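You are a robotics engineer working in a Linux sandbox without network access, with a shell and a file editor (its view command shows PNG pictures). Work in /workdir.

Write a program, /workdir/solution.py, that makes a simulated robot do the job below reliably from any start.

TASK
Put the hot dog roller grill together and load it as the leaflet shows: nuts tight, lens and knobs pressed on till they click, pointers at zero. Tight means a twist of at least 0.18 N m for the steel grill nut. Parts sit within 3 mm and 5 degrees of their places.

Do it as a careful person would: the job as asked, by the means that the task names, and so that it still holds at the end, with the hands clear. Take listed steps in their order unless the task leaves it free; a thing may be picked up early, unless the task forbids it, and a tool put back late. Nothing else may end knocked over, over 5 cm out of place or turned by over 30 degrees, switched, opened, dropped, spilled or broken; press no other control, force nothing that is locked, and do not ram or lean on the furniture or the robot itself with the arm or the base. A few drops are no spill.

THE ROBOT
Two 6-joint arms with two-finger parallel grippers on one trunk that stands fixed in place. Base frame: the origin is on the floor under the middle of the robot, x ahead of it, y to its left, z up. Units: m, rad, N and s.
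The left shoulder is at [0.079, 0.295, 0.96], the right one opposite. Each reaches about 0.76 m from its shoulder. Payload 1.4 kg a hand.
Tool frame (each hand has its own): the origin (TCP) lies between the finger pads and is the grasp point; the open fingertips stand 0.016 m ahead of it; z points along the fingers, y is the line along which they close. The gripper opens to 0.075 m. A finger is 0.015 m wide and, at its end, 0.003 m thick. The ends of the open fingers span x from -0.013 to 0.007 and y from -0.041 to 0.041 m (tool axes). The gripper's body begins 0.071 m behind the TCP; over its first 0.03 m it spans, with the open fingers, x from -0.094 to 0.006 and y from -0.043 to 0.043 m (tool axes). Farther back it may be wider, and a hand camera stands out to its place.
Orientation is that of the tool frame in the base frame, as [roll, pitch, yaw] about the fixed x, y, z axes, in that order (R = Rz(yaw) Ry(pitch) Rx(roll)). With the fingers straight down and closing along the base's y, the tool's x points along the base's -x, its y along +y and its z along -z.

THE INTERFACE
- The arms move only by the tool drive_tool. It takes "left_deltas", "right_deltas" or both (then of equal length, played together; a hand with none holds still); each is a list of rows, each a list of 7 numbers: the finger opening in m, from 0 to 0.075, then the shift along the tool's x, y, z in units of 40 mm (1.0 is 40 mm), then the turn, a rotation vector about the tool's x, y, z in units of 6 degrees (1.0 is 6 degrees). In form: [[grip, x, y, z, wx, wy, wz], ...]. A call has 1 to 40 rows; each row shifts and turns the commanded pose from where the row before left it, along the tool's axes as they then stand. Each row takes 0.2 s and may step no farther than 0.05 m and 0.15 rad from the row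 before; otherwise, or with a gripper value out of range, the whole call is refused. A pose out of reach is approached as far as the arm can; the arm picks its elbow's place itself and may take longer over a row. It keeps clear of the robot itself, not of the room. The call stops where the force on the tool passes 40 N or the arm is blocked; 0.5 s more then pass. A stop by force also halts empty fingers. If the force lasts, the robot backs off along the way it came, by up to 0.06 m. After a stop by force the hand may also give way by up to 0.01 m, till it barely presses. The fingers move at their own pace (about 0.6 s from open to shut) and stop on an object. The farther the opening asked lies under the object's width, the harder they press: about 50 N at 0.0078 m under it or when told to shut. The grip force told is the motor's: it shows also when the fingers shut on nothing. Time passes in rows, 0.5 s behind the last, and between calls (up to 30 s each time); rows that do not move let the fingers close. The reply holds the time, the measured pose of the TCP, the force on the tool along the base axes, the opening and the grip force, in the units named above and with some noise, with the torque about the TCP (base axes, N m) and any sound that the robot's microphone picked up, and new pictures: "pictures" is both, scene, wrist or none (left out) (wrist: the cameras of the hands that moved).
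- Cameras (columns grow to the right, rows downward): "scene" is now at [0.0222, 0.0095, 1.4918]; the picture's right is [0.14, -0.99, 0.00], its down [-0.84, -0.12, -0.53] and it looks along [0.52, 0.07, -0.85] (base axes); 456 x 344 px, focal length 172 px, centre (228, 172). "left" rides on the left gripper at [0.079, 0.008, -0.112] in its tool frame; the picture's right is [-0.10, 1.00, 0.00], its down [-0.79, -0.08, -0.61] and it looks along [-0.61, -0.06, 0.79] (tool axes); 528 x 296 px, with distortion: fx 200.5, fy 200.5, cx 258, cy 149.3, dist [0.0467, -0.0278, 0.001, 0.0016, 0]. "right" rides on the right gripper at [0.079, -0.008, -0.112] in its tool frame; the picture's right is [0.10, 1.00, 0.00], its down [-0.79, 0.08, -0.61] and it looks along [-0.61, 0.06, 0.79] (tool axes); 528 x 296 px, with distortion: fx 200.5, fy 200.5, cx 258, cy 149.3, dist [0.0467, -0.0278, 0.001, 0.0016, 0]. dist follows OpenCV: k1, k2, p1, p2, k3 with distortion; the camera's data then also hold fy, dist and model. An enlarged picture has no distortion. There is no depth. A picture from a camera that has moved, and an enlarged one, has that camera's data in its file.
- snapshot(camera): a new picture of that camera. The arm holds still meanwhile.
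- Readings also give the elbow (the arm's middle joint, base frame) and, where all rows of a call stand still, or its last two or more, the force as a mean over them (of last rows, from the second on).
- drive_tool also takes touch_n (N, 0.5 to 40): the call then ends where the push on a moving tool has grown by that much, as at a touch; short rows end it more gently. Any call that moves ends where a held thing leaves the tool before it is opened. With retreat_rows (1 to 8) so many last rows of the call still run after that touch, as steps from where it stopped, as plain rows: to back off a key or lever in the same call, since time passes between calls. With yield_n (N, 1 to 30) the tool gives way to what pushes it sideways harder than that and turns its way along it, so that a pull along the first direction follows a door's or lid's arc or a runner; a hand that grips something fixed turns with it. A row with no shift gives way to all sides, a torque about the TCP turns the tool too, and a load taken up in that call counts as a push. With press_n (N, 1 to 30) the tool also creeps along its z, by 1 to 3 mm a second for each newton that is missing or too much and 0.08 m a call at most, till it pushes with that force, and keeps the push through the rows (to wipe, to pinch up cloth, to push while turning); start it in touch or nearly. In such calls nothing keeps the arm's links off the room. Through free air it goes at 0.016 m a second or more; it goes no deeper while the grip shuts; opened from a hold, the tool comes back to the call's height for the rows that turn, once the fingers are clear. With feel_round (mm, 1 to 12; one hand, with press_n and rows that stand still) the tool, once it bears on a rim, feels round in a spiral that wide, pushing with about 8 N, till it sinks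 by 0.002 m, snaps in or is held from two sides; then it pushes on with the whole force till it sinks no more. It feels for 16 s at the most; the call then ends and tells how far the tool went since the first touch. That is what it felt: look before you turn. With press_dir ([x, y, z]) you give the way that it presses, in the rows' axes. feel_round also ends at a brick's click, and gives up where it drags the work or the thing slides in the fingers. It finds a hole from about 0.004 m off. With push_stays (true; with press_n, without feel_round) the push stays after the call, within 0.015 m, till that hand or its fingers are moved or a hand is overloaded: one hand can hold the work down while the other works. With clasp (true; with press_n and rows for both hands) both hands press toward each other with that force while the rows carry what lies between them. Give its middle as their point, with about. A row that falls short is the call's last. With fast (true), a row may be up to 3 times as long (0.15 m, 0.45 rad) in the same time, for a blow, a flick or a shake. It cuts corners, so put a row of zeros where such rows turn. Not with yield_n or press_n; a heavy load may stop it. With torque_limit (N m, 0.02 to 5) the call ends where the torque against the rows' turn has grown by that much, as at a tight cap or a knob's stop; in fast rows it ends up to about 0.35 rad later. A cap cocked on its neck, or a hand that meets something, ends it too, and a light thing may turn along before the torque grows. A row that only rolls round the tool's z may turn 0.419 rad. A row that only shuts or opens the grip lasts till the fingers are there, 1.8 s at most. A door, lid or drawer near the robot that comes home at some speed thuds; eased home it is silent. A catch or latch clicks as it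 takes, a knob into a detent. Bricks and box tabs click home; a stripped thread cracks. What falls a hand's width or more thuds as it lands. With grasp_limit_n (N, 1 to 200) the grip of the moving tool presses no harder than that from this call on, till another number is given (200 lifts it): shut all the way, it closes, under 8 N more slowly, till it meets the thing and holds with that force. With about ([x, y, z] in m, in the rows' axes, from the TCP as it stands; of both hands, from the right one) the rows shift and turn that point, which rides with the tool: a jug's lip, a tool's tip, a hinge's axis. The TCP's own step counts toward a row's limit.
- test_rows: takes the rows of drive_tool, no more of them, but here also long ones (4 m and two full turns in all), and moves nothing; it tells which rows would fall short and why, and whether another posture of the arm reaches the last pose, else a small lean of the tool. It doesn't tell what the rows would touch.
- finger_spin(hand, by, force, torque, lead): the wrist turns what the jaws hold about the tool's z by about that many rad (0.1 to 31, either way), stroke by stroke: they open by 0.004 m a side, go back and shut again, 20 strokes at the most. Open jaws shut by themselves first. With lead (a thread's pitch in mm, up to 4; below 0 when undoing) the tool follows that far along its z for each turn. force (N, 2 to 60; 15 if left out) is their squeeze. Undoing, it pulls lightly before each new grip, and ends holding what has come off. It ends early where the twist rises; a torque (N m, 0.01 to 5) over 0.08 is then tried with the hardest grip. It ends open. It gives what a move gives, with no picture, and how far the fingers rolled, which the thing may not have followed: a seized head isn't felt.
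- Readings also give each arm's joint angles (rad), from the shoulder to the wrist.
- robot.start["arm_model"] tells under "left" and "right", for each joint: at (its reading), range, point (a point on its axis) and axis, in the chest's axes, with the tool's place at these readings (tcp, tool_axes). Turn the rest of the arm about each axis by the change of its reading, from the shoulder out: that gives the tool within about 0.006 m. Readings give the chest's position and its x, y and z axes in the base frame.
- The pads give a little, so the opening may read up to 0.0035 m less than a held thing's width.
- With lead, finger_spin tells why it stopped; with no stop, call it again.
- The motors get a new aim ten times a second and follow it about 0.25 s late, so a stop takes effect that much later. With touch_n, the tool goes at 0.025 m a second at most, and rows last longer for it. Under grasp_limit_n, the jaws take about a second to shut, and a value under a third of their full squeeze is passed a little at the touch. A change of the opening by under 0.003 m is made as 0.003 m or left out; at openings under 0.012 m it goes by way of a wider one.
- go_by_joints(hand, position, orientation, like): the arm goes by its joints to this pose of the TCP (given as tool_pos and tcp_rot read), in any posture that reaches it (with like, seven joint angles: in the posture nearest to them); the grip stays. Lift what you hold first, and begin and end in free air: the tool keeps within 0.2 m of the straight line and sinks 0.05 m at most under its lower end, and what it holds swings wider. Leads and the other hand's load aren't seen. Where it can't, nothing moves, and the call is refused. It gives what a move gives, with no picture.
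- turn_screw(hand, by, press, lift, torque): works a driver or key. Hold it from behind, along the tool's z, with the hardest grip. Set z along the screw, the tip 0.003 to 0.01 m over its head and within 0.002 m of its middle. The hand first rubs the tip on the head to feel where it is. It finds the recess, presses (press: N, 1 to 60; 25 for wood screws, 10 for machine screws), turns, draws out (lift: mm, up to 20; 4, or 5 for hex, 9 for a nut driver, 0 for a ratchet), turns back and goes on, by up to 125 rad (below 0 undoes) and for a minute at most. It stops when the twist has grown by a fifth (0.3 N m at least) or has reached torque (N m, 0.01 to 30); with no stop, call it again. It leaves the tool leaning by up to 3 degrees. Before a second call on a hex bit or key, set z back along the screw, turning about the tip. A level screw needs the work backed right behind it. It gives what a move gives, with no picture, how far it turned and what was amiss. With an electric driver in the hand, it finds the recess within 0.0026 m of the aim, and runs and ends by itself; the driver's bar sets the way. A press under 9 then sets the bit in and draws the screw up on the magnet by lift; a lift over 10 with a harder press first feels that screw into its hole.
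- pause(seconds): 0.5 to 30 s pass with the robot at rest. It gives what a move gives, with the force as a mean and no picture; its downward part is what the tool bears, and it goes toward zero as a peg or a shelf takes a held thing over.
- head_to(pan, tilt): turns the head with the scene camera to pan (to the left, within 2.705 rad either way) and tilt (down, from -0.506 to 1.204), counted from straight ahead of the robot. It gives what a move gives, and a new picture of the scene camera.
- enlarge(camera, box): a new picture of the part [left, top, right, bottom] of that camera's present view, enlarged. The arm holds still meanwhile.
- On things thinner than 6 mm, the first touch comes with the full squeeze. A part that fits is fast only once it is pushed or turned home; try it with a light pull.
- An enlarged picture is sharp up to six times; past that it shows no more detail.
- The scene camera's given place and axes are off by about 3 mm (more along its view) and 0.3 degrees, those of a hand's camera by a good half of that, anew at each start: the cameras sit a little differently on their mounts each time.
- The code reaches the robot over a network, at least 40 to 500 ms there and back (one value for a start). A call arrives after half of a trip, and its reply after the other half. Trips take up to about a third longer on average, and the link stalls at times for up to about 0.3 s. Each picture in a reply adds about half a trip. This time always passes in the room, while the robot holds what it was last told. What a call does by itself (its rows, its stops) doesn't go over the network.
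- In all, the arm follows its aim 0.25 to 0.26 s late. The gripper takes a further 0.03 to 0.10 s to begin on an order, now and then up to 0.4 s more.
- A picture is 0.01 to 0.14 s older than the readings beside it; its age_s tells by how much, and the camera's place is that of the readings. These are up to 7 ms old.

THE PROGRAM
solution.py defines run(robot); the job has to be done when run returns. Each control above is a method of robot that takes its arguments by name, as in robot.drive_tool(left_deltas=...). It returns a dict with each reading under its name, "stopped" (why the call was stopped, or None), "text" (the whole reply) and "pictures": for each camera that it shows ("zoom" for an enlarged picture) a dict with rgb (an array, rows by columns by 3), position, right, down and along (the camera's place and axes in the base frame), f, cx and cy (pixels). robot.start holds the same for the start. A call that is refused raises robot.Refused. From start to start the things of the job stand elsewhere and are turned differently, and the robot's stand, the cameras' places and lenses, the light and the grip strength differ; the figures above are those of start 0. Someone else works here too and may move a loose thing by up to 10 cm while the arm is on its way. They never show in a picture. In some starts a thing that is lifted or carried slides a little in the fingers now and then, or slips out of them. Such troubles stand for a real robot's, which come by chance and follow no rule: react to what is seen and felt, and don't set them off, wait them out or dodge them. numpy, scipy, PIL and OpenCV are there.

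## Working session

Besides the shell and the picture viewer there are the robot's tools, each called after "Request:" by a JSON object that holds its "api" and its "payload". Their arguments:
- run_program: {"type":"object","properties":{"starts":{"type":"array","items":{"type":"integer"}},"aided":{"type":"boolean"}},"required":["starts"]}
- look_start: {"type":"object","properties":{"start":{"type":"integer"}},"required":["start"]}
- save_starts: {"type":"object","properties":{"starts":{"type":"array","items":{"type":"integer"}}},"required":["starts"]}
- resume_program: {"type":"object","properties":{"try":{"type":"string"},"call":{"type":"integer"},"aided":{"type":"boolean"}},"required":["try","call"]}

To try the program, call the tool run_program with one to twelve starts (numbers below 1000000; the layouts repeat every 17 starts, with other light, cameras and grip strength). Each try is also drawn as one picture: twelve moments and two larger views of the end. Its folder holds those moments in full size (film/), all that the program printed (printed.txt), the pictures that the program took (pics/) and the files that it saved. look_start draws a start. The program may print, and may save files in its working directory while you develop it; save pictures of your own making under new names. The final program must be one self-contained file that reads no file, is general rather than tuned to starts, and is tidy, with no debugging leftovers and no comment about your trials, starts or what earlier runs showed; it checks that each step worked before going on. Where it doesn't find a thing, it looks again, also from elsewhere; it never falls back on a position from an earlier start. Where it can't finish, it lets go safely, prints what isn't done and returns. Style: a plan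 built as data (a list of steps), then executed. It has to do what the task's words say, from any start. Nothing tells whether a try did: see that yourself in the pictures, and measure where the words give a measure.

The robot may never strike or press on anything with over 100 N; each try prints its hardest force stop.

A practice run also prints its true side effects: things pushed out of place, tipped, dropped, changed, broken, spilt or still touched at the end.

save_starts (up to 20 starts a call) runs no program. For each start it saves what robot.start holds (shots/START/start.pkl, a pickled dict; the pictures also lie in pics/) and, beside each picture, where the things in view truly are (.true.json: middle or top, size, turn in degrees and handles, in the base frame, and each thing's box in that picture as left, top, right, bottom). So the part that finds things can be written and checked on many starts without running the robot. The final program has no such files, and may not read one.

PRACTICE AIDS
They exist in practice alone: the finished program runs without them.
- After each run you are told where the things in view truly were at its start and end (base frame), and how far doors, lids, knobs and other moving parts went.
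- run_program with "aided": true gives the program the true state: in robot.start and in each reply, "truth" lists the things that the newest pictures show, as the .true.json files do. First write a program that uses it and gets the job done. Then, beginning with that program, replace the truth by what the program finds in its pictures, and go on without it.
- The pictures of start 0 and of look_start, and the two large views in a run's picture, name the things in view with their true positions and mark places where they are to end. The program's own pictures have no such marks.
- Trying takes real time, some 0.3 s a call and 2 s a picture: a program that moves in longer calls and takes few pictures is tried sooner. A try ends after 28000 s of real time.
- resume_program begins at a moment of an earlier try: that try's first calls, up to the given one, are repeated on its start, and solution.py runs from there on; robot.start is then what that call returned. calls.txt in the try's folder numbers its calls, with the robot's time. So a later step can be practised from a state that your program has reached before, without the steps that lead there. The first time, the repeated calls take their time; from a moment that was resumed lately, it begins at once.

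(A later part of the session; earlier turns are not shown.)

```bash
cd /workdir; cat src/g_arm.py src/h_head.py
```

```text
# ---------------------------------------------------------------- an arm, and what is known of its true pose

class Trouble(Exception):
    """A step went wrong in a way that another try may mend."""


class Replan(Trouble):
    """A thing lies too far from where it was thought to be for the planned move."""


class Arm:
    """Moves one arm. A Kalman filter keeps the errors of its readings, of its camera's seat and of its grasp."""

    JOINTS, PLAY, BASE, MOUNT, GRIP = (slice(i, i + 6) for i in range(0, 30, 6))
    PLAY_SPREAD = np.array([0.1, 0.12, 0.15, 0.2, 0.2, 0.2]) * DEG
    BACKLASH = 0.12 * DEG
    LEAST_BEND = 0.25  # with a straighter elbow the arm doesn't hold its pose
    SWAYING_BEND = 50 * DEG  # with a straighter elbow it sways after a move
    MOST_LEAD = np.repeat((0.015, 2 * DEG), 3)

    def __init__(self, robot, side):
        self.robot, self.side = robot, side
        self.x, self.P = np.zeros(30), np.zeros((30, 30))
        self.P[self.JOINTS, self.JOINTS] = np.diag(np.array([0.8, 1.2, 1.5, 2.5, 2.5, 2.5]) * DEG) ** 2
        self.P[self.PLAY, self.PLAY] = np.diag(self.PLAY_SPREAD) ** 2
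        self.P[self.BASE, self.BASE] = spread((12, 5, 5), 0.6)
        self.P[self.MOUNT, self.MOUNT] = spread(2.2, 0.25)
        self.reading = self.aim = self.read(robot.start)
        self.q, self.lash, self.lead = inverse(side, self.reading)[0], 0.0, np.zeros(6)
        self.sounds, self.adrift = "", False
        self.note(robot.start)
        self.wide = View(robot.start["pictures"][side])
        self.mount = inv(self.reading) @ self.wide.camera
        self.opening, self.held, self.grip, self.calibrated = 0.075, None, np.eye(4), False

    # -- what it knows

    def read(self, reply):
        return pose(Rotation.from_euler("xyz", reply[self.side + "_tcp_rot"]).as_matrix(),
                    reply[self.side + "_tool_pos"])

    def note(self, reply):
        """Take in the readings of a reply."""
        self.reply, self.reading = reply, self.read(reply)
        self.width, self.squeeze = (reply[self.side + key] for key in ("_gripper_width", "_gripper_force"))
        self.joints = list(reply[self.side + "_joint angles"])
        self.sounds += str(reply.get("heard", ""))
        self.force, self.moment = (np.array(reply[self.side + key]) for key in ("_contact_force", "_moment"))
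        q = inverse(self.side, self.reading)[0]
        self.lash = np.clip(self.lash - (q[0] - self.q[0]), -self.BACKLASH, self.BACKLASH)
        kept = np.exp(-0.015 - norm(q - self.q) / (60 * DEG))
        scale = np.ones(30)
        scale[self.PLAY] = kept
        self.q, self.x, self.P = q, self.x * scale, self.P * np.outer(scale, scale)
        self.P[self.PLAY, self.PLAY] += np.diag(self.PLAY_SPREAD) ** 2 * (1 - kept ** 2)

    def base(self, x):
        return nudged(at(*shoulder(self.side)), x[..., self.BASE]) @ at(*-shoulder(self.side))

    def tool(self, x=None):
        x = self.x if x is None else x
        q = self.q + x[..., self.JOINTS] + x[..., self.PLAY] + self.lash * np.eye(6)[0]
        return self.base(x) @ forward(self.side, q)

    def camera(self, x=None):
        x = self.x if x is None else x
        return self.tool(x) @ nudged(self.mount, x[..., self.MOUNT])

    def in_hand(self, x=None):
        return nudged(self.grip, (self.x if x is None else x)[..., self.GRIP])

    def load(self, x=None):
        return self.tool(x) @ self.in_hand(x)

    def shape(self):
        return Shape().add(arm_shape(self.side, self.q + self.x[self.JOINTS], self.width), self.base(self.x))

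    def set_grip(self, grip, covariance):
        self.grip, self.x[self.GRIP], self.P[self.GRIP], self.P[:, self.GRIP] = grip, 0, 0, 0
        self.P[self.GRIP, self.GRIP] = covariance

    def solve(self, T):
        """The readings of the joints at which the tool truly lies at T, and the room left in the arm's range."""
        q, true_room = inverse(self.side, inv(self.base(self.x)) @ T)
        q = q - self.x[self.JOINTS] - self.x[self.PLAY]
        stretch = (UPPER_ARM + FOREARM) * (1 - np.cos((q[..., 2] - ELBOW_ZERO).clip(0) / 2))
        room = np.minimum(stretch, 0.1 * np.minimum(q - JOINT_MIN, JOINT_MAX - q).min(axis=-1))
        return q, np.minimum(room, true_room)

    # -- what it sees

    def view(self, points, most=4.0):
        self.wide.camera = self.camera()
        reply = self.robot.enlarge(camera=self.side, box=zoom_box(self.wide, points, most))
        return View(reply["pictures"]["zoom"], self.camera())

    def twist_about(self, point):
        """The torque on the tool about the upright through a point."""
        return (self.moment + np.cross(self.tool()[:3, 3] - point, self.force))[2]

    def observe(self, shape, place, views, slack, screens=(), least=0.4, riding=True, **search):
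        """Fit a shape whose pose is place(state) to views, and learn from where it lies. Returns the fit or None."""
        start, camera = self.x.copy(), self.camera()

        def seen(x):
            x = x + np.r_[np.zeros((1, 30)), 1e-6 * np.eye(30)]
            T = np.broadcast_to(camera @ inv(self.camera(x)) @ place(x) if riding else place(x), (31, 4, 4))
            H = offset(T[0], T[1:]).T / 1e-6
            return T[0], H, H @ self.P @ H.T + slack

        prior, H, S = seen(start)
        fit = locate(shape, prior, S, views, screens, **search)
        if fit.share < least or fit.count < 8:
            return None
        for _ in range(3):
            T, H, S = seen(self.x)
            gain = self.P @ H.T @ np.linalg.inv(S)
            self.x = start + gain @ (offset(T, fit.T) + H @ (self.x - start))
        self.P = self.P - gain @ (S - np.linalg.inv(np.linalg.inv(fit.covariance) + 1e-3 * np.linalg.inv(S))) @ gain.T
        if riding:
            fit.T = self.camera() @ inv(camera) @ fit.T
            for view in views:
                view.camera = self.camera()
        return fit

    # -- how it moves

    def drive(self, aims, **options):
        """Send the aim through the given poses. Raises Trouble where the robot stops or the load is gone."""
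        poses = [self.aim]
        for aim in aims:
            way = offset(poses[-1], aim)
            count = int(max(norm(way[:3]) / 0.045, norm(way[3:]) / 0.145)) + 1
            poses += list(nudged(poses[-1], np.outer(np.arange(1, count + 1) / count, way)))
        for i in range(0, len(poses) - 1, 40):
            part = np.array(poses[i:i + 41])
            steps = offset(np.eye(4), inv(part[:-1]) @ part[1:]) / np.repeat((0.04, 6 * DEG), 3)
            rows = np.c_[np.full(len(steps), self.opening), steps].tolist()
            self.note(self.robot.drive_tool(**{self.side + "_deltas": rows}, **options))
            self.aim = part[-1]
            if self.reply["stopped"]:
                self.aim, self.lead, self.adrift = self.reading, np.zeros(6), True
                raise Trouble(self.reply["stopped"])
            if self.held and not self.grips(self.held.kind):
                raise Trouble(f"the {self.held.kind.name} is loose in the fingers")
        self.come_to_rest()

    def come_to_rest(self):
        """Wait until a nearly stretched arm has stopped swaying."""
        for _ in range(4 if self.q[2] < self.SWAYING_BEND else 0):
            before = self.reading
            self.note(self.robot.pause(seconds=0.7))
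            if norm(offset(before, self.reading)[:3]) < 0.7 * MM:
                return

    def heard_snap(self):
        return "snap" in self.sounds or "click" in self.sounds

    def grips(self, kind):
        return max(0.8, kind.width - 5) < self.width / MM < kind.width + 4 and self.squeeze > 1

    def swing(self, path, pace=0.025):
        """Go through the given joint angles, starting and ending gently."""
        path = np.array([inverse(self.side, self.aim)[0], *[q + self.give(q) for q in path]])
        fine = np.concatenate([np.linspace(a, b, 30) for a, b in zip(path, path[1:])])
        poses = forward(self.side, fine)
        steps = offset(poses[:-1], poses[1:])
        run = np.r_[0, np.cumsum(np.maximum(norm(steps[:, :3]) / pace, norm(steps[:, 3:]) / (4 * pace)) + 1e-9)]
        speeds = np.arange(int(run[-1]) + 5) + 1.0
        speeds = np.minimum(3, np.minimum(speeds, speeds[::-1]))
        marks = np.cumsum(speeds) / speeds.sum() * run[-1]
        self.lead = np.zeros(6)
        self.drive(forward(self.side, np.array([np.interp(marks, run, joint) for joint in fine.T]).T))
        miss = offset(self.reading, self.aim)
        if self.adrift or norm(miss[:3]) > 0.012 or norm(miss[3:]) > 2 * DEG:
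            self.realign()

    def realign(self):
        """Tell the robot the aim outright: drive sends only steps, and the robot's sum of them may have come to differ."""
        angles = Rotation.from_matrix(self.aim[:3, :3]).as_euler("xyz")
        with suppress(self.robot.Refused):
            self.note(self.robot.go_by_joints(hand=self.side, position=self.aim[:3, 3].tolist(),
                                              orientation=angles.tolist(), like=self.joints))
            self.adrift = False
            self.come_to_rest()

    def aim_for(self, T, push=(0, 0, 0)):
        """The aim that brings the tool to T, bears its load and presses with push, as the joints are soft."""
        q = self.solve(T)[0]
        ahead = q[0] - self.q[0] - self.lash
        q[0] += self.BACKLASH * np.sign(ahead) if abs(ahead) > 0.03 * DEG else -self.lash
        give = self.give(q, np.r_[push, 0, 0, 0])
        q = inverse(self.side, nudged(forward(self.side, q), self.lead), self.LEAST_BEND)[0] + give
        return forward(self.side, np.clip(q, JOINT_MIN, JOINT_MAX))

    def give(self, q, wrench=np.zeros(6)):
        """How far the joints give way to the load and to a force and torque that the tool exerts."""
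        if self.held:
            lift = self.held.kind.weight * EZ
            wrench = wrench + np.r_[lift, np.cross(forward(self.side, q)[:3, :3] @ self.in_hand()[:3, 3], lift)]
        return jacobian(self.side, q).T @ wrench / JOINT_STIFFNESS

    def move(self, T, pace=0.012, push=(0, 0, 0)):
        """Take the tool straight to T. Returns the nudge by which it misses T."""
        way = offset(self.aim, self.aim_for(T, push))
        count = int(max(norm(way[:3]) / pace, norm(way[3:]) / (5 * pace))) + 1
        self.drive(nudged(self.aim, np.outer(np.arange(1, count + 1) / count, way)))
        return offset(self.tool(), T)

    def follow(self, opening, poses, push=(0, 0, 0), **options):
        """Set the fingers, then take the tool through the poses. Returns the nudge by which it misses the last."""
        self.opening = opening
        self.drive([self.aim, *[self.aim_for(T, push) for T in poses]], **options)
        return offset(self.tool(), poses[-1])

    def above(self, T, height):
        """The pose of the tool that high over T, drawn in toward the shoulder where the arm is too short for it."""
        T = shifted(T, height * unit(EZ - T[2, 1] * T[:3, 1]))
        inward = unit((shoulder(self.side) - T[:3, 3]) * (1, 1, 0))
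        return shifted(T, np.clip(0.004 - self.solve(T)[1], 0, 0.3 * height) * inward)

    def settle(self, T, sideways=1.0, upward=1.5, turned=0.6, tries=6):
        """Take the tool to T and correct it until it rests there within so many mm and degrees."""
        for _ in range(tries):
            miss = self.move(T)
            if norm(miss[:2]) < sideways * MM and abs(miss[2]) < upward * MM and norm(miss[3:]) < turned * DEG:
                return True
            self.correct(miss)
        return False

    def correct(self, miss, gain=0.7):
        """Let the aim lead by more, where the tool falls short of its goal."""
        self.lead = (self.lead + gain * miss.clip(-0.012, 0.012)).clip(-self.MOST_LEAD, self.MOST_LEAD)

    def relax(self):
        """Stop pushing: aim at where the tool is."""
        self.lead = np.zeros(6)
        way = offset(self.aim, forward(self.side, self.q + self.give(self.q)))
        self.drive(nudged(self.aim, np.outer((0.3, 0.6, 0.85, 1), way)))

    def jaws(self, opening, **options):
        self.opening = float(np.clip(opening, 0, 0.075))
        self.drive(self.aim[None], **options)


# ---------------------------------------------------------------- the head camera

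class Head:
    """The scene camera. Its pictures define the frame of the work, levelled by the grill."""

    def __init__(self, robot):
        self.robot, self.fix = robot, np.eye(4)
        self.wide = View(robot.start["pictures"]["scene"])

    def take(self, picture):
        return View(picture, camera_pose(picture) @ self.fix)

    def face(self, point):
        d = point - self.wide.camera[:3, 3]
        reply = self.robot.head_to(pan=float(np.arctan2(d[1], d[0])),
                                   tilt=float(min(np.arctan2(-d[2], norm(d[:2])), 1.2)))
        self.wide = self.take(reply["pictures"]["scene"])

    def view(self, points):
        return self.take(self.robot.enlarge(camera="scene", box=zoom_box(self.wide, points, 6))["pictures"]["zoom"])

    def tiles(self, leaflet):
        """Enlarged pictures of the table before and beside the leaflet."""
        square = np.c_[tuple(grid((-0.16, 0, 0.16), (-0.17, 0, 0.17), [0]))]
        return [self.view(apply(leaflet, square + (x, y, 0))) for y in (-0.45, -0.15, 0.15, 0.45) for x in (-0.24, 0.04)]

    def find_leaflet(self, grill):
        """The pose of the leaflet, which stands behind the grill."""
        behind = grill @ at(x=0.12)
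        view = self.view(padded(apply(behind, LEAFLET.corners[0]), 0.03))
        return locate(LEAFLET, behind, spread((15, 10, 0.2), (0.1, 0.1, 4), behind), [view], [(GRILL, grill, 0)]).T

    def find_grill(self):
        """The pose of the grill. The head turns until it shows, faces it, and then stays as it is."""
        for point in ((0.55, 0, TABLE_Z), (0.45, -0.35, TABLE_Z), (0.45, 0.35, TABLE_Z)):
            self.face(point)
            grill = self.spot_grill()
            if grill is not None:
                self.face(grill[:3, 3])
                return self.level_by(grill)
        raise Trouble("the grill is not to be seen")

    def spot_grill(self):
        """The pose of the grill at the first red patch that its edges fit, or None."""
        red, green, _ = np.moveaxis(self.wide.rgb.astype(float) + 1, -1, 0)
        mask = cv2.morphologyEx((red > 2.3 * green).astype(np.uint8), cv2.MORPH_CLOSE, np.ones((5, 5)))
        _, _, stats, centres = cv2.connectedComponentsWithStats(mask)
        for i in 1 + np.argsort(-stats[1:, cv2.CC_STAT_AREA])[:3]:
            middle = self.wide.at_height(centres[i], TABLE_Z + 0.04)
            view = self.view(padded(middle, 0.2))
            x, y = grid(*[np.arange(-0.07, 0.071, 0.005)] * 2)
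            best = []
            for yaw in np.arctan2(middle[1], middle[0]) + np.arange(-90, 91, 3) * DEG:
                poses = at(middle[0] + x, middle[1] + y, TABLE_Z) @ turn(EZ, yaw)
                score = rate_poses(GRILL, poses, [view], reach=3, spacing=25)
                best.append((score.max(), poses[score.argmax()]))
            fits = [locate(GRILL, T, spread((5, 5, 4), (0.3, 0.3, 2)), [view])
                    for _, T in sorted(best, key=lambda b: -b[0])[:3]]
            fit = max(fits, key=lambda f: f.share)
            if fit.share > 0.45:
                return fit.T
        return None

    def level_by(self, grill):
        """Measure the grill closely, and set the camera so that it stands level on the table. Returns its pose."""
        view, doubt = self.view(apply(grill, np.concatenate(GRILL.corners))), spread((5, 5, 4), (0.3, 0.3, 2))
        T = locate(GRILL, level(grill, TABLE_Z), doubt, [view], enough=1, samples=4000).T
        T = refine(GRILL, T, [view], level(T, TABLE_Z), doubt).T
        change = level(T, TABLE_Z) @ inv(T)
        self.fix = inv(view.camera) @ change @ view.camera
        self.wide.camera = change @ self.wide.camera
        return level(T, TABLE_Z)
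```

```bash
cd /workdir; cat src/b_shape.py; grep -n "def lens_shape" -A 12 src/c_kit.py;  grep -n "def nut_shape" -A 12 src/c_kit.py; grep -n "def knob_shape" -A 12 src/c_kit.py; cat fallfit.py; cat exp/e16.py; cat exp/e13.py
```

```text
# ---------------------------------------------------------------- shapes

class Shape:
    """A rigid thing: convex solids, and the edges that pictures show of it. Built in mm."""

    PITCH = 0.7

    def __init__(self):
        self.solids, self.corners, self.rods, self.balls = [], [], [], []
        self.points, self.steps = np.zeros((0, 3)), np.zeros((0, 3))

    def solid(self, corners):
        corners = np.asarray(corners, float) * MM
        planes = ConvexHull(corners).equations
        self.solids.append(planes[np.unique(planes.round(5), axis=0, return_index=True)[1]])
        self.corners.append(corners)
        return self

    def _edge(self, points, steps):
        self.points = np.r_[self.points, points * MM]
        self.steps = np.r_[self.steps, np.broadcast_to(steps, points.shape) * MM]
        return self

    def line(self, *path):
        for a, b in zip(np.array(path[:-1], float), np.array(path[1:], float)):
            n = int(norm(b - a) / self.PITCH) + 1
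            self._edge(a + np.outer(np.arange(n) + 0.5, b - a) / n, (b - a) / n)
        return self

    def ring(self, centre, radius, axis=EZ):
        u, v = across(axis)
        n = int(2 * np.pi * radius / self.PITCH * 2) + 1
        t = np.arange(n)[:, None] * 2 * np.pi / n
        return self._edge(np.array(centre) + radius * (np.cos(t) * u + np.sin(t) * v),
                          (np.cos(t) * v - np.sin(t) * u) * 2 * np.pi * radius / n)

    def prism(self, outline, along, edges=True):
        a = np.asarray(outline, float)
        b = a + along
        if edges:
            self.line(*a, a[0]).line(*b, b[0])
            for p, q in zip(a, b):
                self.line(p, q)
        return self.solid(np.r_[a, b])

    def box(self, x, y, z, edges=True):
        outline = [(x[i], y[j], z[0]) for i, j in ((0, 0), (1, 0), (1, 1), (0, 1))]
        return self.prism(outline, (0, 0, z[1] - z[0]), edges)

    def outline(self, a, b, radius, side=(0, 0, 0)):
        """The outlines of a cylinder, which depend on the point of view; of its half toward side, if that is given."""
        self.rods.append((np.array(a, float) * MM, np.array(b, float) * MM, radius * MM, np.array(side, float)))
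        return self

    def drum(self, a, b, radius, end_radius=None):
        u, v = across(np.subtract(b, a))
        t = np.linspace(0, 2 * np.pi, 16 if radius > 6 else 8, endpoint=False)[:, None]
        circle = np.cos(t) * u + np.sin(t) * v
        return self.solid(np.r_[radius * circle + a, (end_radius or radius) * circle + b])

    def rod(self, a, b, radius):
        return self.outline(a, b, radius).drum(a, b, radius)

    def ball(self, centre, radius, side):
        """The outline of the half of a ball that lies toward side."""
        self.balls.append((np.array(centre, float) * MM, radius * MM, np.array(side, float)))
        return self

    def add(self, other, T):
        """Take in the solids of another shape at T."""
        for planes, corners in zip(other.solids, other.corners):
            normals = planes[:, :3] @ T[:3, :3].T
            self.solids.append(np.c_[normals, planes[:, 3] - normals @ T[:3, 3]])
            self.corners.append(apply(T, corners))
        return self

    def edges(self, eye):
        """Points on all edges and outlines as seen from eye, and the steps between them."""
        points, steps = [self.points], [self.steps]
        for a, b, radius, side in self.rods:
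            axis = unit(b - a)
            out = eye - a - (eye - a) @ axis * axis
            k = radius / max(norm(out), radius)
            n = int(norm(b - a) / MM / self.PITCH) + 1
            for sign in (1, -1):
                rim = radius * (k * unit(out) + sign * np.sqrt(1 - k * k) * np.cross(axis, unit(out)))
                points.append(a + rim + np.outer(np.arange(n) + 0.5, b - a) / n)
                steps.append(np.tile((b - a) / n * (rim @ side >= 0), (n, 1)))
        for centre, radius, side in self.balls:
            k = min(radius / norm(eye - centre), 1.0)
            u, v = across(eye - centre)
            t = np.linspace(0, 2 * np.pi, 96, endpoint=False)[:, None]
            r = radius * np.sqrt(1 - k * k)
            rim = radius * k * unit(eye - centre) + r * (np.cos(t) * u + np.sin(t) * v)
            points.append(centre + rim)
            steps.append((np.cos(t) * v - np.sin(t) * u) * r * 2 * np.pi / 96 * (rim @ side > 0)[:, None])
        return np.concatenate(points), np.concatenate(steps)

    def surface(self):
        """Points spread over the edges and corners."""
        return np.concatenate([self.edges(EZ)[0][::14], *[corners[::2] for corners in self.corners]])

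    def hides(self, eye, points, margin):
        """Which points the solids, grown by margin, hide from the eye."""
        hidden = np.zeros(len(points), bool)
        rays = points - eye
        for planes in self.solids:
            room = margin - planes[:, :3] @ eye - planes[:, 3]
            rate = rays @ planes[:, :3].T
            t = room / np.where(np.abs(rate) < 1e-12, 1e-12, rate)
            enter = np.where(rate < 0, t, 0).max(axis=1, initial=0)
            leave = np.where(rate >= 0, t, 1).min(axis=1, initial=1)
            hidden |= enter < leave
        return hidden

    def gap(self, points, most):
        """A lower bound for each point's distance from the solids, up to most; below 0 inside."""
        def near(points, corners):
            return np.all((points > corners.min(axis=0) - most) & (points < corners.max(axis=0) + most), axis=1)

        gaps = np.full(len(points), float(most))
        rows = np.flatnonzero(near(points, np.concatenate(self.corners)))
        for planes, corners in zip(self.solids, self.corners) if len(rows) else ():
            close = rows[near(points[rows], corners)]
            gaps[close] = np.minimum(gaps[close], (points[close] @ planes[:, :3].T + planes[:, 3]).max(axis=1))
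        return gaps


83:def lens_shape():
84-    s = Shape().rod((0, 0, 0), (0, 0, 9), 10.65).ring((0, 0, 0), 10.65).ball((0, 0, 9), 10.65, EZ)
85-    return s.drum((0, 0, 9), (0, 0, 15), 10.3, 8.5).drum((0, 0, 15), (0, 0, 19), 8.5, 3)
86-
87-
88-def knob_shape():
89-    s = Shape().rod((0, 0, 0.8), (0, 0, 10.5), 14.8).rod((0, 0, 10.5), (0, 0, 19.85), 14.4)
90-    s.drum((0, 0, 19.85), (0, 0, 22), 14.4, 12.4)
91-    for z, radius in ((0.8, 14.8), (19.85, 14.4), (22, 12.4)):
92-        s.ring((0, 0, z), radius)
93-    return s
94-
95-
75:def nut_shape():
76-    s = Shape().outline((0, 0, 6.2), (0, 0, 16.8), 14.6).drum((0, 0, 6.2), (0, 0, 18), 14.3, 14)
77-    s.rod((0, 0, 0), (0, 0, 6.2), 8.3)
78-    for z, radius in ((0, 3.25), (0, 8.3), (6.2, 14.6), (18, 14), (18, 3.25)):
79-        s.ring((0, 0, z), radius)
80-    return s
81-
82-
83-def lens_shape():
84-    s = Shape().rod((0, 0, 0), (0, 0, 9), 10.65).ring((0, 0, 0), 10.65).ball((0, 0, 9), 10.65, EZ)
85-    return s.drum((0, 0, 9), (0, 0, 15), 10.3, 8.5).drum((0, 0, 15), (0, 0, 19), 8.5, 3)
86-
87-
88:def knob_shape():
89-    s = Shape().rod((0, 0, 0.8), (0, 0, 10.5), 14.8).rod((0, 0, 10.5), (0, 0, 19.85), 14.4)
90-    s.drum((0, 0, 19.85), (0, 0, 22), 14.4, 12.4)
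91-    for z, radius in ((0.8, 14.8), (19.85, 14.4), (22, 12.4)):
92-        s.ring((0, 0, z), radius)
93-    return s
94-
95-
96-def guard_shape():
97-    return Shape().box((-90, 90), (-2, 2), (0, 66)).box((-90, 90), (-2.9, 2.9), (66, 76))
98-
99-
100-def wiener_shape():
import sys,time; sys.path.insert(0,'/workdir')
from chk import *
CASES=[(0,0,LENS),(0,1,NUT),(0,2,NUT),(3,0,KNOB),(3,1,KNOB),(7,0,NUT),(7,1,NUT),(10,0,LENS),(10,1,NUT),(10,2,NUT)]
def scene_of(st):
    sc=Scene(st['grill'],st['leaflet']); sc.fixtures+=[(K[n].stand,T) for n,T in st['fixtures']]; sc.things=[Thing(K[n],*r) for n,*r in st['things']]; return sc
def case(s,i):
    d=f'/workdir/runs/026_start{s}'; D=pickle.load(open(d+'/falls.pkl','rb')); sc=scene_of(pickle.load(open(glob.glob(d+'/state_*pano.pkl')[0],'rb')))
    _,p,vs=D['out'][i]; views=[]
    for pic_,cam,tool,w in vs:
        v=View(pic_,cam); v.screens=[(hand_shape(w),tool,2*MM)]; views.append(v)
    return p,views,[(s,T,.5*MM) for s,T in sc.solids()],sc
def inspect(kind,views,p,scr):
    fits=[]
    for tipped in (0,*kind.falls):
        for yaw in range(0,360 if tipped%180 else 1,30):
            T=at(*p)@turn(EZ,yaw*DEG)@kind.lie(tipped); f=locate(kind.shape,T,resting(kind,T,6,4),views,scr,samples=600); fits.append((f.share,tipped,f))
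    return sorted(fits,key=lambda f:-f[0])
if __name__=='__main__':
    ims=[]
    for s,i,kind in CASES:
        p,views,scr,sc=case(s,i); t=time.time(); R=inspect(kind,views[1:],p,scr); best={}
        for sh,tp,f in R: best.setdefault(tp,round(float(sh),2))
        T=R[0][2].T; print(s,i,kind.name,best,'tip',round(np.arccos(T[2,2])/DEG),'off',((apply(T,(0,0,kind.waist*MM))-p)*1e3).round(1),round(time.time()-t,1))
        ims+=[cv2.resize(draw(v,[(kind.shape,T,scr)],[114,0,414,296],1.,1.),None,fx=1,fy=1) for v in views[1:]]
    sheet(ims,6)
def run(robot):
    robot=Rec(robot); job=begin(robot); job.survey(); sc=job.scene
    say([sum(t.kind is k for t in sc.things) for k in KINDS]); plan={s.kind:s for s in make_plan()}
    rng=np.random.default_rng(int(abs(robot.start['left_tool_pos'][0])*1e5)); drops=[]
    for kind in (NUT,KNOB,LENS,NUT,KNOB):
        try:
            arm=job.fetch(kind,job.home(plan[kind])); thing=arm.held
            P=sc.places(thing,arm.load()[:,3]); P=P[sc.room(thing,P,0.03)>0.025]; P=P[(inv(sc.leaflet)@P)[:,0,3]>-0.29]
            P=P[[all(norm(p[:2,3]-d[:2])>0.07 for d in drops) for p in P]]; P=P[np.argsort(norm(P[:,:2,3]-arm.load()[:2,3]))]
            t0=np.arccos(-arm.tool()[2,2])/DEG
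            for p in P:
                toward=np.arctan2(*(p[:3,3]-shoulder(arm.side))[1::-1]); 
                tool=shifted(p,0.07*EZ)@turn(EZ,toward+rng.choice([-70,70])*DEG)@FINGERS_DOWN@turn(EY,-rng.choice([-50,-45,-30,50])*DEG)
                q,room=arm.solve(tool)
                if room>0.02 and sc.clearance(arm,q[None],0.05,0.03)[0]>0.015: break
            else: say('no place'); job.lay_aside(arm); continue
            job.travel_to(arm,tool); say('drop',kind.name,F(arm.load()[:3,3]*1e3),f'tipped {np.arccos(arm.load()[2,2])/DEG:.0f}'); drops.append(arm.load()[:3,3])
            arm.held=None; sc.things.remove(thing); arm.jaws(0.06); arm.move(arm.above(arm.tool(),0.04))
        except (Trouble,robot.Refused) as e: say('trouble',kind.name,e); job.thing and job.recover(False)
    for a in job.arms: job.travel(a,PARKED)
    v=job.panorama(); cv2.imwrite('pano0.png',job.first_view.rgb[:,:,::-1]); cv2.imwrite('pano1.png',v.rgb[:,:,::-1]); checkpoint(job,'pano')
    scr=job.head_screens()+[(t.kind.shape,t.T,0.004) for t in sc.things]
    nov=novelties(v,job.first_view,sc.spots(),scr); out=[]
    for s,p in nov:
        say('novel',f'{s:.2f}',F(p*1e3))
        if min(norm(p[:2]-d[:2]) for d in drops)>0.15: continue
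        arm=min(job.arms,key=lambda a:norm(p-shoulder(a.side))); job.calibrate(arm); vs=[]
        for stance in ((15,0,0.05),(20,60,0.05),(20,-60,0.05)):
            job.hover(arm,p+0.01*EZ,*stance); w=arm.view(padded(p+0.01*EZ,0.04)); vs.append((dict(rgb=w.rgb,f=w.f,cx=w.centre[0]+.5,cy=w.centre[1]+.5),w.camera,arm.tool(),arm.width))
        out.append((s,p,vs))
    pickle.dump(dict(out=out,drops=drops,pano=[(dict(rgb=w.rgb,f=w.f,cx=w.centre[0]+.5,cy=w.centre[1]+.5),w.camera) for w in (job.first_view,v)]),open('falls.pkl','wb'))
    for kind in (GUARD,COVER):
        try:
            arm=job.fetch(kind,job.home(plan[kind])); thing=arm.held; h=arm.tool()
            arm.move(shifted(h,0.045*EZ+0.03*unit((sc.grill[:3,3]-h[:3,3])*(1,1,0)))); arm.held=None; sc.things.remove(thing); arm.jaws(0.06); job.travel(arm,PARKED); hsnap(job,kind.name[-5:],padded(thing.T[:3,3],0.16))
        except (Trouble,robot.Refused) as e: say('trouble',kind.name,e)
    for a in job.arms: job.travel(a,PARKED)
def run(robot):
    robot=Rec(robot); job=begin(robot); job.survey(); sc=job.scene
    say([sum(t.kind is k for t in sc.things) for k in KINDS]); go(job,make_plan())
```

```bash
cd /workdir; cat exp/rec.py exp/common.py; cat chk.py | head -80
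```

```text
import pickle, time, os
np.set_printoptions(precision=2,suppress=True,linewidth=200)
U=np.array([1e3]*3+[57.3]*3)
LOG=[]
def log(*a):
    with open('trace.txt','a') as f: print(*a,file=f)
def F(v,d=1): return '['+' '.join(f'{x:.{d}f}' for x in np.ravel(v))+']'
class Rec:
    def __init__(s,robot):
        s.r=robot; s.start=robot.start; s.Refused=robot.Refused; s.f=open('log.pkl','wb'); s.n=0; s.dump('start',{},robot.start); s.t=0; s.job=None; s.base=0; LOG.append(s)
    def dump(s,name,k,r):
        d={a:b for a,b in r.items() if a!='pictures'}
        d['pictures']={c:{a:b for a,b in p.items() if a!='rgb'} for c,p in r.get('pictures',{}).items()}
        pickle.dump((s.n,name,k,d),s.f); s.f.flush()
    def __getattr__(s,name):
        if name.startswith('__'): raise AttributeError(name)
        def call(**k):
            r=getattr(s.r,name)(**k); s.n+=1; s.dump(name,k,r); s.t=r.get('t',s.t)
            if r.get('stopped'): log(f'#{s.n} STOPPED',r['stopped'])
            if r.get('heard'): log(f'#{s.n} HEARD',r['heard'])
            return r
        return call
def N(): return f'#{LOG[0].n}'
def overlay(view,shape,T,screens,name):
    im=cv2.resize(view.rgb[:,:,::-1],None,fx=1.5,fy=1.5,interpolation=cv2.INTER_CUBIC)
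    P=view.visible(shape,T,screens,5)[0]
    for u,v in (view.project(apply(T,P))+0.5)*1.5-0.5: cv2.circle(im,(int(round(u*4)),int(round(v*4))),3,(0,255,0),-1,cv2.LINE_AA,2)
    cv2.putText(im,name,(3,14),0,.5,(255,255,0),1); cv2.imwrite(f'o_{name.split()[0]}.jpg',im,[cv2.IMWRITE_JPEG_QUALITY,88])
def shape_name(shape): return 'grill' if shape is GRILL else next((k.name.split()[-1] for k in KINDS if k.shape is shape),'fingers')
_locate=locate
LAST={}
def locate(shape,prior,cov,views,screens=(),**k):
    fit=_locate(shape,prior,cov,views,screens,**k); LAST.update(shape=shape,cov=cov,fit=fit,prior=prior,T=fit.T.copy(),views=[(v,v.camera.copy()) for v in views]); return fit
_observe=Arm.observe
def observe(self,shape,place,views,slack,screens=(),*a,**k):
    tool=self.tool(); t0=time.process_time(); r=_observe(self,shape,place,views,slack,screens,*a,**k); fit=LAST['fit']
    name=f'{LOG[0].n:04d}_{shape_name(shape)}'
    for i,(v,cam) in enumerate(LAST['views']):
        keep=v.camera; v.camera=cam; overlay(v,shape,LAST['T'],screens,name+'b'*i+f' {fit.share:.2f}'); v.camera=keep
    log(N(),'SEE',self.side[0],shape_name(shape),'ok' if r else 'FAIL',f'share {fit.share:.2f} n {fit.count} off',F(offset(LAST['prior'],LAST['T'])*U),'sd',F(np.sqrt(np.diag(fit.covariance))*U,2),'tool',F(offset(tool,self.tool())*U),f'{time.process_time()-t0:.1f}s')
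    return r
Arm.observe=observe
_move=Arm.move
def move(self,T,*a,**k):
    way=offset(self.tool(),T); r=_move(self,T,*a,**k)
    log(N(),'  mv',self.side[0],'way',F((way*U)[:3],0),'miss',F(offset(self.tool(),T)*U),'lead',F((self.lead*U)[:3],0),'F',F(self.force),'M',F(self.moment,2),f'w {self.width*1e3:.1f}'+(' push '+F(k['push']) if 'push' in k else ''))
    return r
Arm.move=move
_swing=Arm.swing
def swing(self,path,*a,**k):
    _swing(self,path,*a,**k); log(N(),' swing',self.side[0],'q',F(self.q/DEG,0),'miss',F(offset(self.reading,self.aim)*U),f't {LOG[0].t:.0f}')
Arm.swing=swing
_jaws=Arm.jaws
def jaws(self,o,**k):
    tool=self.tool(); _jaws(self,o,**k); log(N(),' jaws',self.side[0],f'{o*1e3:.1f} -> {self.width*1e3:.1f} f {self.reply[self.side+"_gripper_force"]:.0f} moved',F(offset(tool,self.tool())*U),'F',F(self.force))
Arm.jaws=jaws
def H(job,x,y,z,yaw=0): return job.scene.grill@at(x*MM,y*MM,z*MM)@turn(EZ,yaw*DEG)
def show(job,T): L=inv(job.scene.grill)@T; return F(L[:3,3]*1e3)+f' yaw {heading(L)/DEG:.1f}'
def say(*a): print(*a); log(N(),'==',*a)
def dump_state(job,name):
    pickle.dump(dict(grill=job.scene.grill,leaflet=job.scene.leaflet,fixtures=[(next((k.name for k in KINDS if k.stand is s),None),T) for s,T in job.scene.fixtures[2:]],things=[(t.kind.name,t.T,t.doubt,t.placed,t.astray) for t in job.scene.things],fix=job.head.fix,
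        arms=[dict({k:getattr(a,k) for k in ('x','P','aim','q','lash','lead','opening','grip','calibrated','mount','reading')},held=job.scene.things.index(a.held) if a.held else None) for a in job.arms]),open(name,'wb'))

def checkpoint(job,name): dump_state(job,f'state_{LOG[0].n+getattr(LOG[0],"base",0)}_{name}.pkl')
def restore(robot,path):
    st=pickle.load(open(path,'rb')); now=robot.start; s0=int(path.split('_start')[1].split('/')[0]); robot.base=int(path.split('state_')[1].split('_')[0])
    first=pickle.load(open(os.path.dirname(path)+'/first.pkl','rb')); robot.start=first; job=Job(robot); robot.start=now
    K={k.name:k for k in KINDS}; sc=job.scene=Scene(st['grill'],st['leaflet']); sc.fixtures+=[(K[n].stand,T) for n,T in st['fixtures']]; sc.things=[Thing(K[n],*r) for n,*r in st['things']]
    job.head.fix=st['fix']; job.head.wide.camera=job.head.wide.camera@st['fix']
    for a,d in zip(job.arms,st['arms']):
        held=d.pop('held'); a.__dict__.update(d); a.held=None if held is None else sc.things[held]
        x,P=a.x.copy(),a.P.copy(); a.note(now); a.x,a.P=x,P
    pickle.dump(first,open('first.pkl','wb')); return job
def begin(robot):
    pickle.dump(robot.start,open('first.pkl','wb')); return Job(robot)
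def which(robot):
    import glob
    for f in glob.glob('/workdir/shots/*/start.pkl'):
        s=pickle.load(open(f,'rb'))
        if norm(np.subtract(s['left_tool_pos'],robot.start['left_tool_pos']))+norm(s['pictures']['scene']['position']-np.array(robot.start['pictures']['scene']['position']))<0.0015: return int(f.split('/')[-2])
def snap(job,arm,name,pts):
    v=arm.view(pts); cv2.imwrite(f'z_{LOG[0].n:04d}_{name}.jpg',v.rgb[:,:,::-1]); return v
def hsnap(job,name,pts):
    v=job.head.view(pts); cv2.imwrite(f'z_{LOG[0].n:04d}_{name}.jpg',v.rgb[:,:,::-1]); return v
def traced(cls,name,before=None,after=None):
    f=getattr(cls,name)
    def g(self,*a,**k):
        if before: log(N(),'>>',name,before(self,*a,**k))
        r=f(self,*a,**k)
        if after: log(N(),'<<',name,after(self,r,*a,**k))
        return r
    setattr(cls,name,g)
def tilt(T): return np.arccos(-T[2,2])/DEG
traced(Job,'pick',lambda j,g,*a:f'{g.thing.kind.name} {g.arm.side} cost {g.cost:.1f} hold {F(g.hold[:3,3]*1e3,0)} tilt {tilt(g.hold):.0f} lean {lean(g.tool):.0f} '+show(j,g.thing.T))
traced(Job,'pull',lambda j,p:f'{p.thing.kind.name} {p.arm.side} cost {p.cost:.1f} tilt {tilt(p.start):.0f} push {p.push} '+show(j,p.thing.T)+' way '+F(p.way*1e3,0)+' to '+show(j,p.end),lambda j,r,p:show(j,p.thing.T))
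traced(Job,'relay',lambda j,r:f'{r.first.thing.kind.name} {r.first.arm.side}->{r.second.arm.side} cost {r.cost:.1f} to '+show(j,r.tool@inv(r.first.hold)))
traced(Job,'find_again',lambda j,t:f'{t.kind.name} '+show(j,t.T))
traced(Job,'lower',None,lambda j,r,arm,*a:f'{r} '+show(j,arm.load()))
traced(Job,'recover',lambda j,**k:k)
_measure=Job.measure
def measure(self,thing,home,views,sc):
    try: return _measure(self,thing,home,views,sc)
    finally:
        fit=LAST['fit']; prior,cov=LAST['prior'],LAST['cov']
        if views[-1] is not None:
            for i,v in enumerate(views): overlay(v,thing.kind.shape,fit.T,sc,f'{LOG[0].n:04d}_check{i} {fit.share:.2f}')
            log(N(),'<< check',thing.kind.name,f'share {fit.share:.2f} n {fit.count} off',F(offset(prior,fit.T)*U),'sd',F(np.sqrt(np.diag(fit.covariance))*U,2),show(self,fit.T))
            for v in views: v.maps={}
            pickle.dump((thing.kind.name,prior,cov,[({k:x for k,x in v.__dict__.items() if k not in('image','screens')},[(sh.__dict__,T,m) for sh,T,m in v.screens]) for v in views],self.scene.grill,[(t.kind.name,t.T) for t in self.scene.things if t is not thing],[(sh.__dict__,T,m) for sh,T,m in sc[:1]],None),open(f'chk_{LOG[0].n:04d}.pkl','wb'))
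Job.measure=measure
traced(Job,'centre',lambda j,s,t:t.kind.name)
traced(Job,'look_down',lambda j,t,h:t.kind.name)
traced(Job,'take_hold',lambda j,g:f'{g.thing.kind.name} {g.arm.side}')
_over=Job.overview
def overview(self):
    try: return _over(self)
    finally: fit=LAST['fit']; log(N(),'OVER',f'share {fit.share:.2f} n {fit.count} off',F(offset(LAST['prior'],fit.T)*U))
Job.overview=overview
_follow=Arm.follow
def follow(self,o,poses,*a,**k):
    r=_follow(self,o,poses,*a,**k); log(N(),'  fo',self.side[0],len(poses),'miss',F(r*U),'F',F(self.force),'M',F(self.moment,2),f'w {self.width*1e3:.1f} f {self.squeeze:.0f} t {LOG[0].t:.0f}'); return r
Arm.follow=follow
_tw=Arm.twist_about
def tw(self,p): r=_tw(self,p); log(N(),f'  twist {r:.2f} yaw {heading(self.tool())/DEG:.1f}'); return r
Arm.twist_about=tw
traced(Job,'lay_aside',lambda j,*a,**k:'')
traced(Job,'wring',lambda j,*a:'',lambda j,r,*a:r)
traced(Job,'press',lambda j,*a:'')
traced(Job,'sight',None,lambda j,r,k,*a:f'{k.name} '+(show(j,r.T) if r else 'none'))
_print=print
def print(*a,**k):
    if k: return _print(*a,**k)
    _print(N(),*a); log(N(),'!!',*a)
def go(job,steps):
    fails=0
    try:
        for step in steps:
            checkpoint(job,step.name.replace(' ','_')); log(N(),'== STEP',step.name,f't {LOG[0].t:.0f} cpu {time.process_time():.0f}')
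            try: job.carry_out(step)
            except Trouble as e:
                print('GAVE UP',step.name,e); fails+=1
                if fails>1 or any(a.held for a in job.arms): break
                for t in job.scene.things:
                    if t.astray: t.astray,t.placed=False,True
    finally:
        job.withdraw(); checkpoint(job,'end'); hsnap(job,'end',padded(H(job,0,0,60)[:3,3],0.16)); print(f'END t {LOG[0].t:.0f} cpu {time.process_time():.0f}')
_pointing=pointing
def pointing(kind,view,T):
    r=_pointing(kind,view,T)
    if kind is KNOB:
        log(N(),f'  pointing {heading(r)/DEG:.1f}')
        c=view.project(apply(T,(0,0,.022))); s=norm(view.project(apply(T,(0.016,0,.022)))-c)+norm(view.project(apply(T,(0,0.016,.022)))-c)
        im=view.rgb[:,:,::-1].copy()
        for u,v in view.project(apply(T@r,[(x,0,.022) for x in (0,.013,.015)])): cv2.circle(im,(int(round(u)),int(round(v))),1,(0,255,0),-1)
        im=im[max(int(c[1]-s),0):max(int(c[1]+s),1),max(int(c[0]-s),0):max(int(c[0]+s),1)]
        if im.size: cv2.imwrite(f'p_{LOG[0].n:04d}.jpg',im)
    return r
_realign=Arm.realign
def realign(self):
    a=offset(self.reading,self.aim)*U; was=self.adrift; t=LOG[0].t; _realign(self); log(N(),' REALIGN',self.side[0],was,self.adrift,F(a),'->',F(offset(self.reading,self.aim)*U),f'{LOG[0].t-t:.1f}s')
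Arm.realign=realign
_rest=Arm.come_to_rest
def rest(self):
    n,b=LOG[0].n,self.reading; _rest(self)
    if LOG[0].n>n: log(N(),'  rest',self.side[0],LOG[0].n-n,f'q3 {self.q[2]/DEG:.0f} moved',F((offset(b,self.reading)*U)[:3]))
Arm.come_to_rest=rest
"""helpers to look at saved check views"""
import sys,types,pickle,glob,numpy as np,cv2
S=types.ModuleType('sol'); sys.modules['sol']=S; exec(compile(open('/workdir/lib.py').read(),'lib.py','exec'),S.__dict__)
globals().update({k:v for k,v in S.__dict__.items() if not k.startswith('__')})
np.set_printoptions(precision=2,suppress=True,linewidth=200); U=np.array([1e3]*3+[57.3]*3); K={k.name:k for k in KINDS}
def mkshape(sd): s=Shape(); s.__dict__.update(sd); return s
def load(path):
    name,prior,cov,vs,grill,things,tool,width=pickle.load(open(path,'rb')); views=[]
    for d,scr in vs:
        v=View(dict(rgb=d['rgb'],f=d['f'],cx=d['centre'][0]+.5,cy=d['centre'][1]+.5),d['camera'])
        for sd,T,m in scr: s=Shape(); s.__dict__.update(sd); v.screens.append((s,T,m))
        views.append(v)
    first=[(hand_shape(width),tool,2*MM)] if width is not None else [] if len(vs)==1 else [(mkshape(tool[0][0]),*tool[0][1:])]
    screens=first+[(GRILL,grill,.5*MM)]+[(K[n].shape,T,.5*MM) for n,T in things]
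    return types.SimpleNamespace(kind=K[name],prior=prior,cov=cov,views=views,grill=grill,screens=screens,tool=tool,width=width,things=things)
def draw(v,items,box=None,s=2.,gamma=.6,spacing=6):
    im=(255*(v.rgb[:,:,::-1]/255.)**gamma).astype(np.uint8); im=cv2.resize(im,None,fx=s,fy=s,interpolation=cv2.INTER_CUBIC)
    for (shape,T,scr),col in zip(items,[(0,255,0),(255,255,0),(255,0,255)]):
        P=v.visible(shape,T,scr,spacing)[0]
        for u,w in (v.project(apply(T,P))+0.5)*s-0.5: cv2.circle(im,(int(round(u*4)),int(round(w*4))),3,col,-1,cv2.LINE_AA,2)
    if box is not None: im=im[int(max(box[1],0)*s):int(box[3]*s),int(max(box[0],0)*s):int(box[2]*s)]
    return im
def around(v,p,r): c=v.project(np.array(p)); return [c[0]-r,c[1]-r,c[0]+r,c[1]+r]
def sheet(ims,cols,path='/workdir/v/a.png'):
    h=max(i.shape[0] for i in ims); w=max(i.shape[1] for i in ims); rows=-(-len(ims)//cols); o=np.zeros((rows*h,cols*w,3),np.uint8)
    for n,i in enumerate(ims): o[n//cols*h:n//cols*h+i.shape[0],n%cols*w:n%cols*w+i.shape[1]]=i
    cv2.imwrite(path,o); print(o.shape)
import json,functools
@functools.lru_cache(None)
def logs(d):
    f=open(d+'/log.pkl','rb'); L=[]
    try:
        while True: L.append(pickle.load(f))
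    except EOFError: return L
@functools.lru_cache(None)
def picmap(d):
    out={}; files=sorted(glob.glob(d+'/pics/*_zoom.png'),key=lambda f:int(f.split('/')[-1].split('_')[0])); i=0
    for n,name,k,r in logs(d):
        if 'zoom' in r['pictures']: out[n]=(files[i],k['camera'],r['pictures']['zoom']); i+=1
    assert i==len(files); return out
def state(d,n):
    fs=sorted(glob.glob(d+'/state_*.pkl'),key=lambda f:int(f.split('state_')[1].split('_')[0])); f=next((f for f in fs if int(f.split('state_')[1].split('_')[0])>=n),fs[-1]); return pickle.load(open(f,'rb'))
def pic(d,n):
    """view of call n with a rough camera, the arm (or None), the state"""
    f,cam,p=picmap(d)[n]; p=dict(p,rgb=cv2.imread(f)[:,:,::-1]); st=state(d,n)
    if cam=='scene': return View(p,camera_pose(p)@st['fix']),None,st
    a=Arm(types.SimpleNamespace(start=pickle.load(open(d+'/first.pkl','rb'))),cam); s=st['arms'][list(SIDES).index(cam)]
    a.note(next(r for m,_,_,r in logs(d)[n::-1] if cam+'_tool_pos' in r)); a.x=s['x'].copy(); a.x[a.PLAY]=0
    return View(p,a.camera()),a,st
def anchor(v,st,screens,cov=spread(4,.8)):
    f=locate(GRILL,st['grill'],cov,[v],screens,enough=.9); v.camera=st['grill']@inv(f.T)@v.camera; return f.share
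def rel(G,T): L=inv(G)@T; return np.r_[L[:3,3]*1e3,Rotation.from_matrix(L[:3,:3]).as_euler('xyz',degrees=True)]
```

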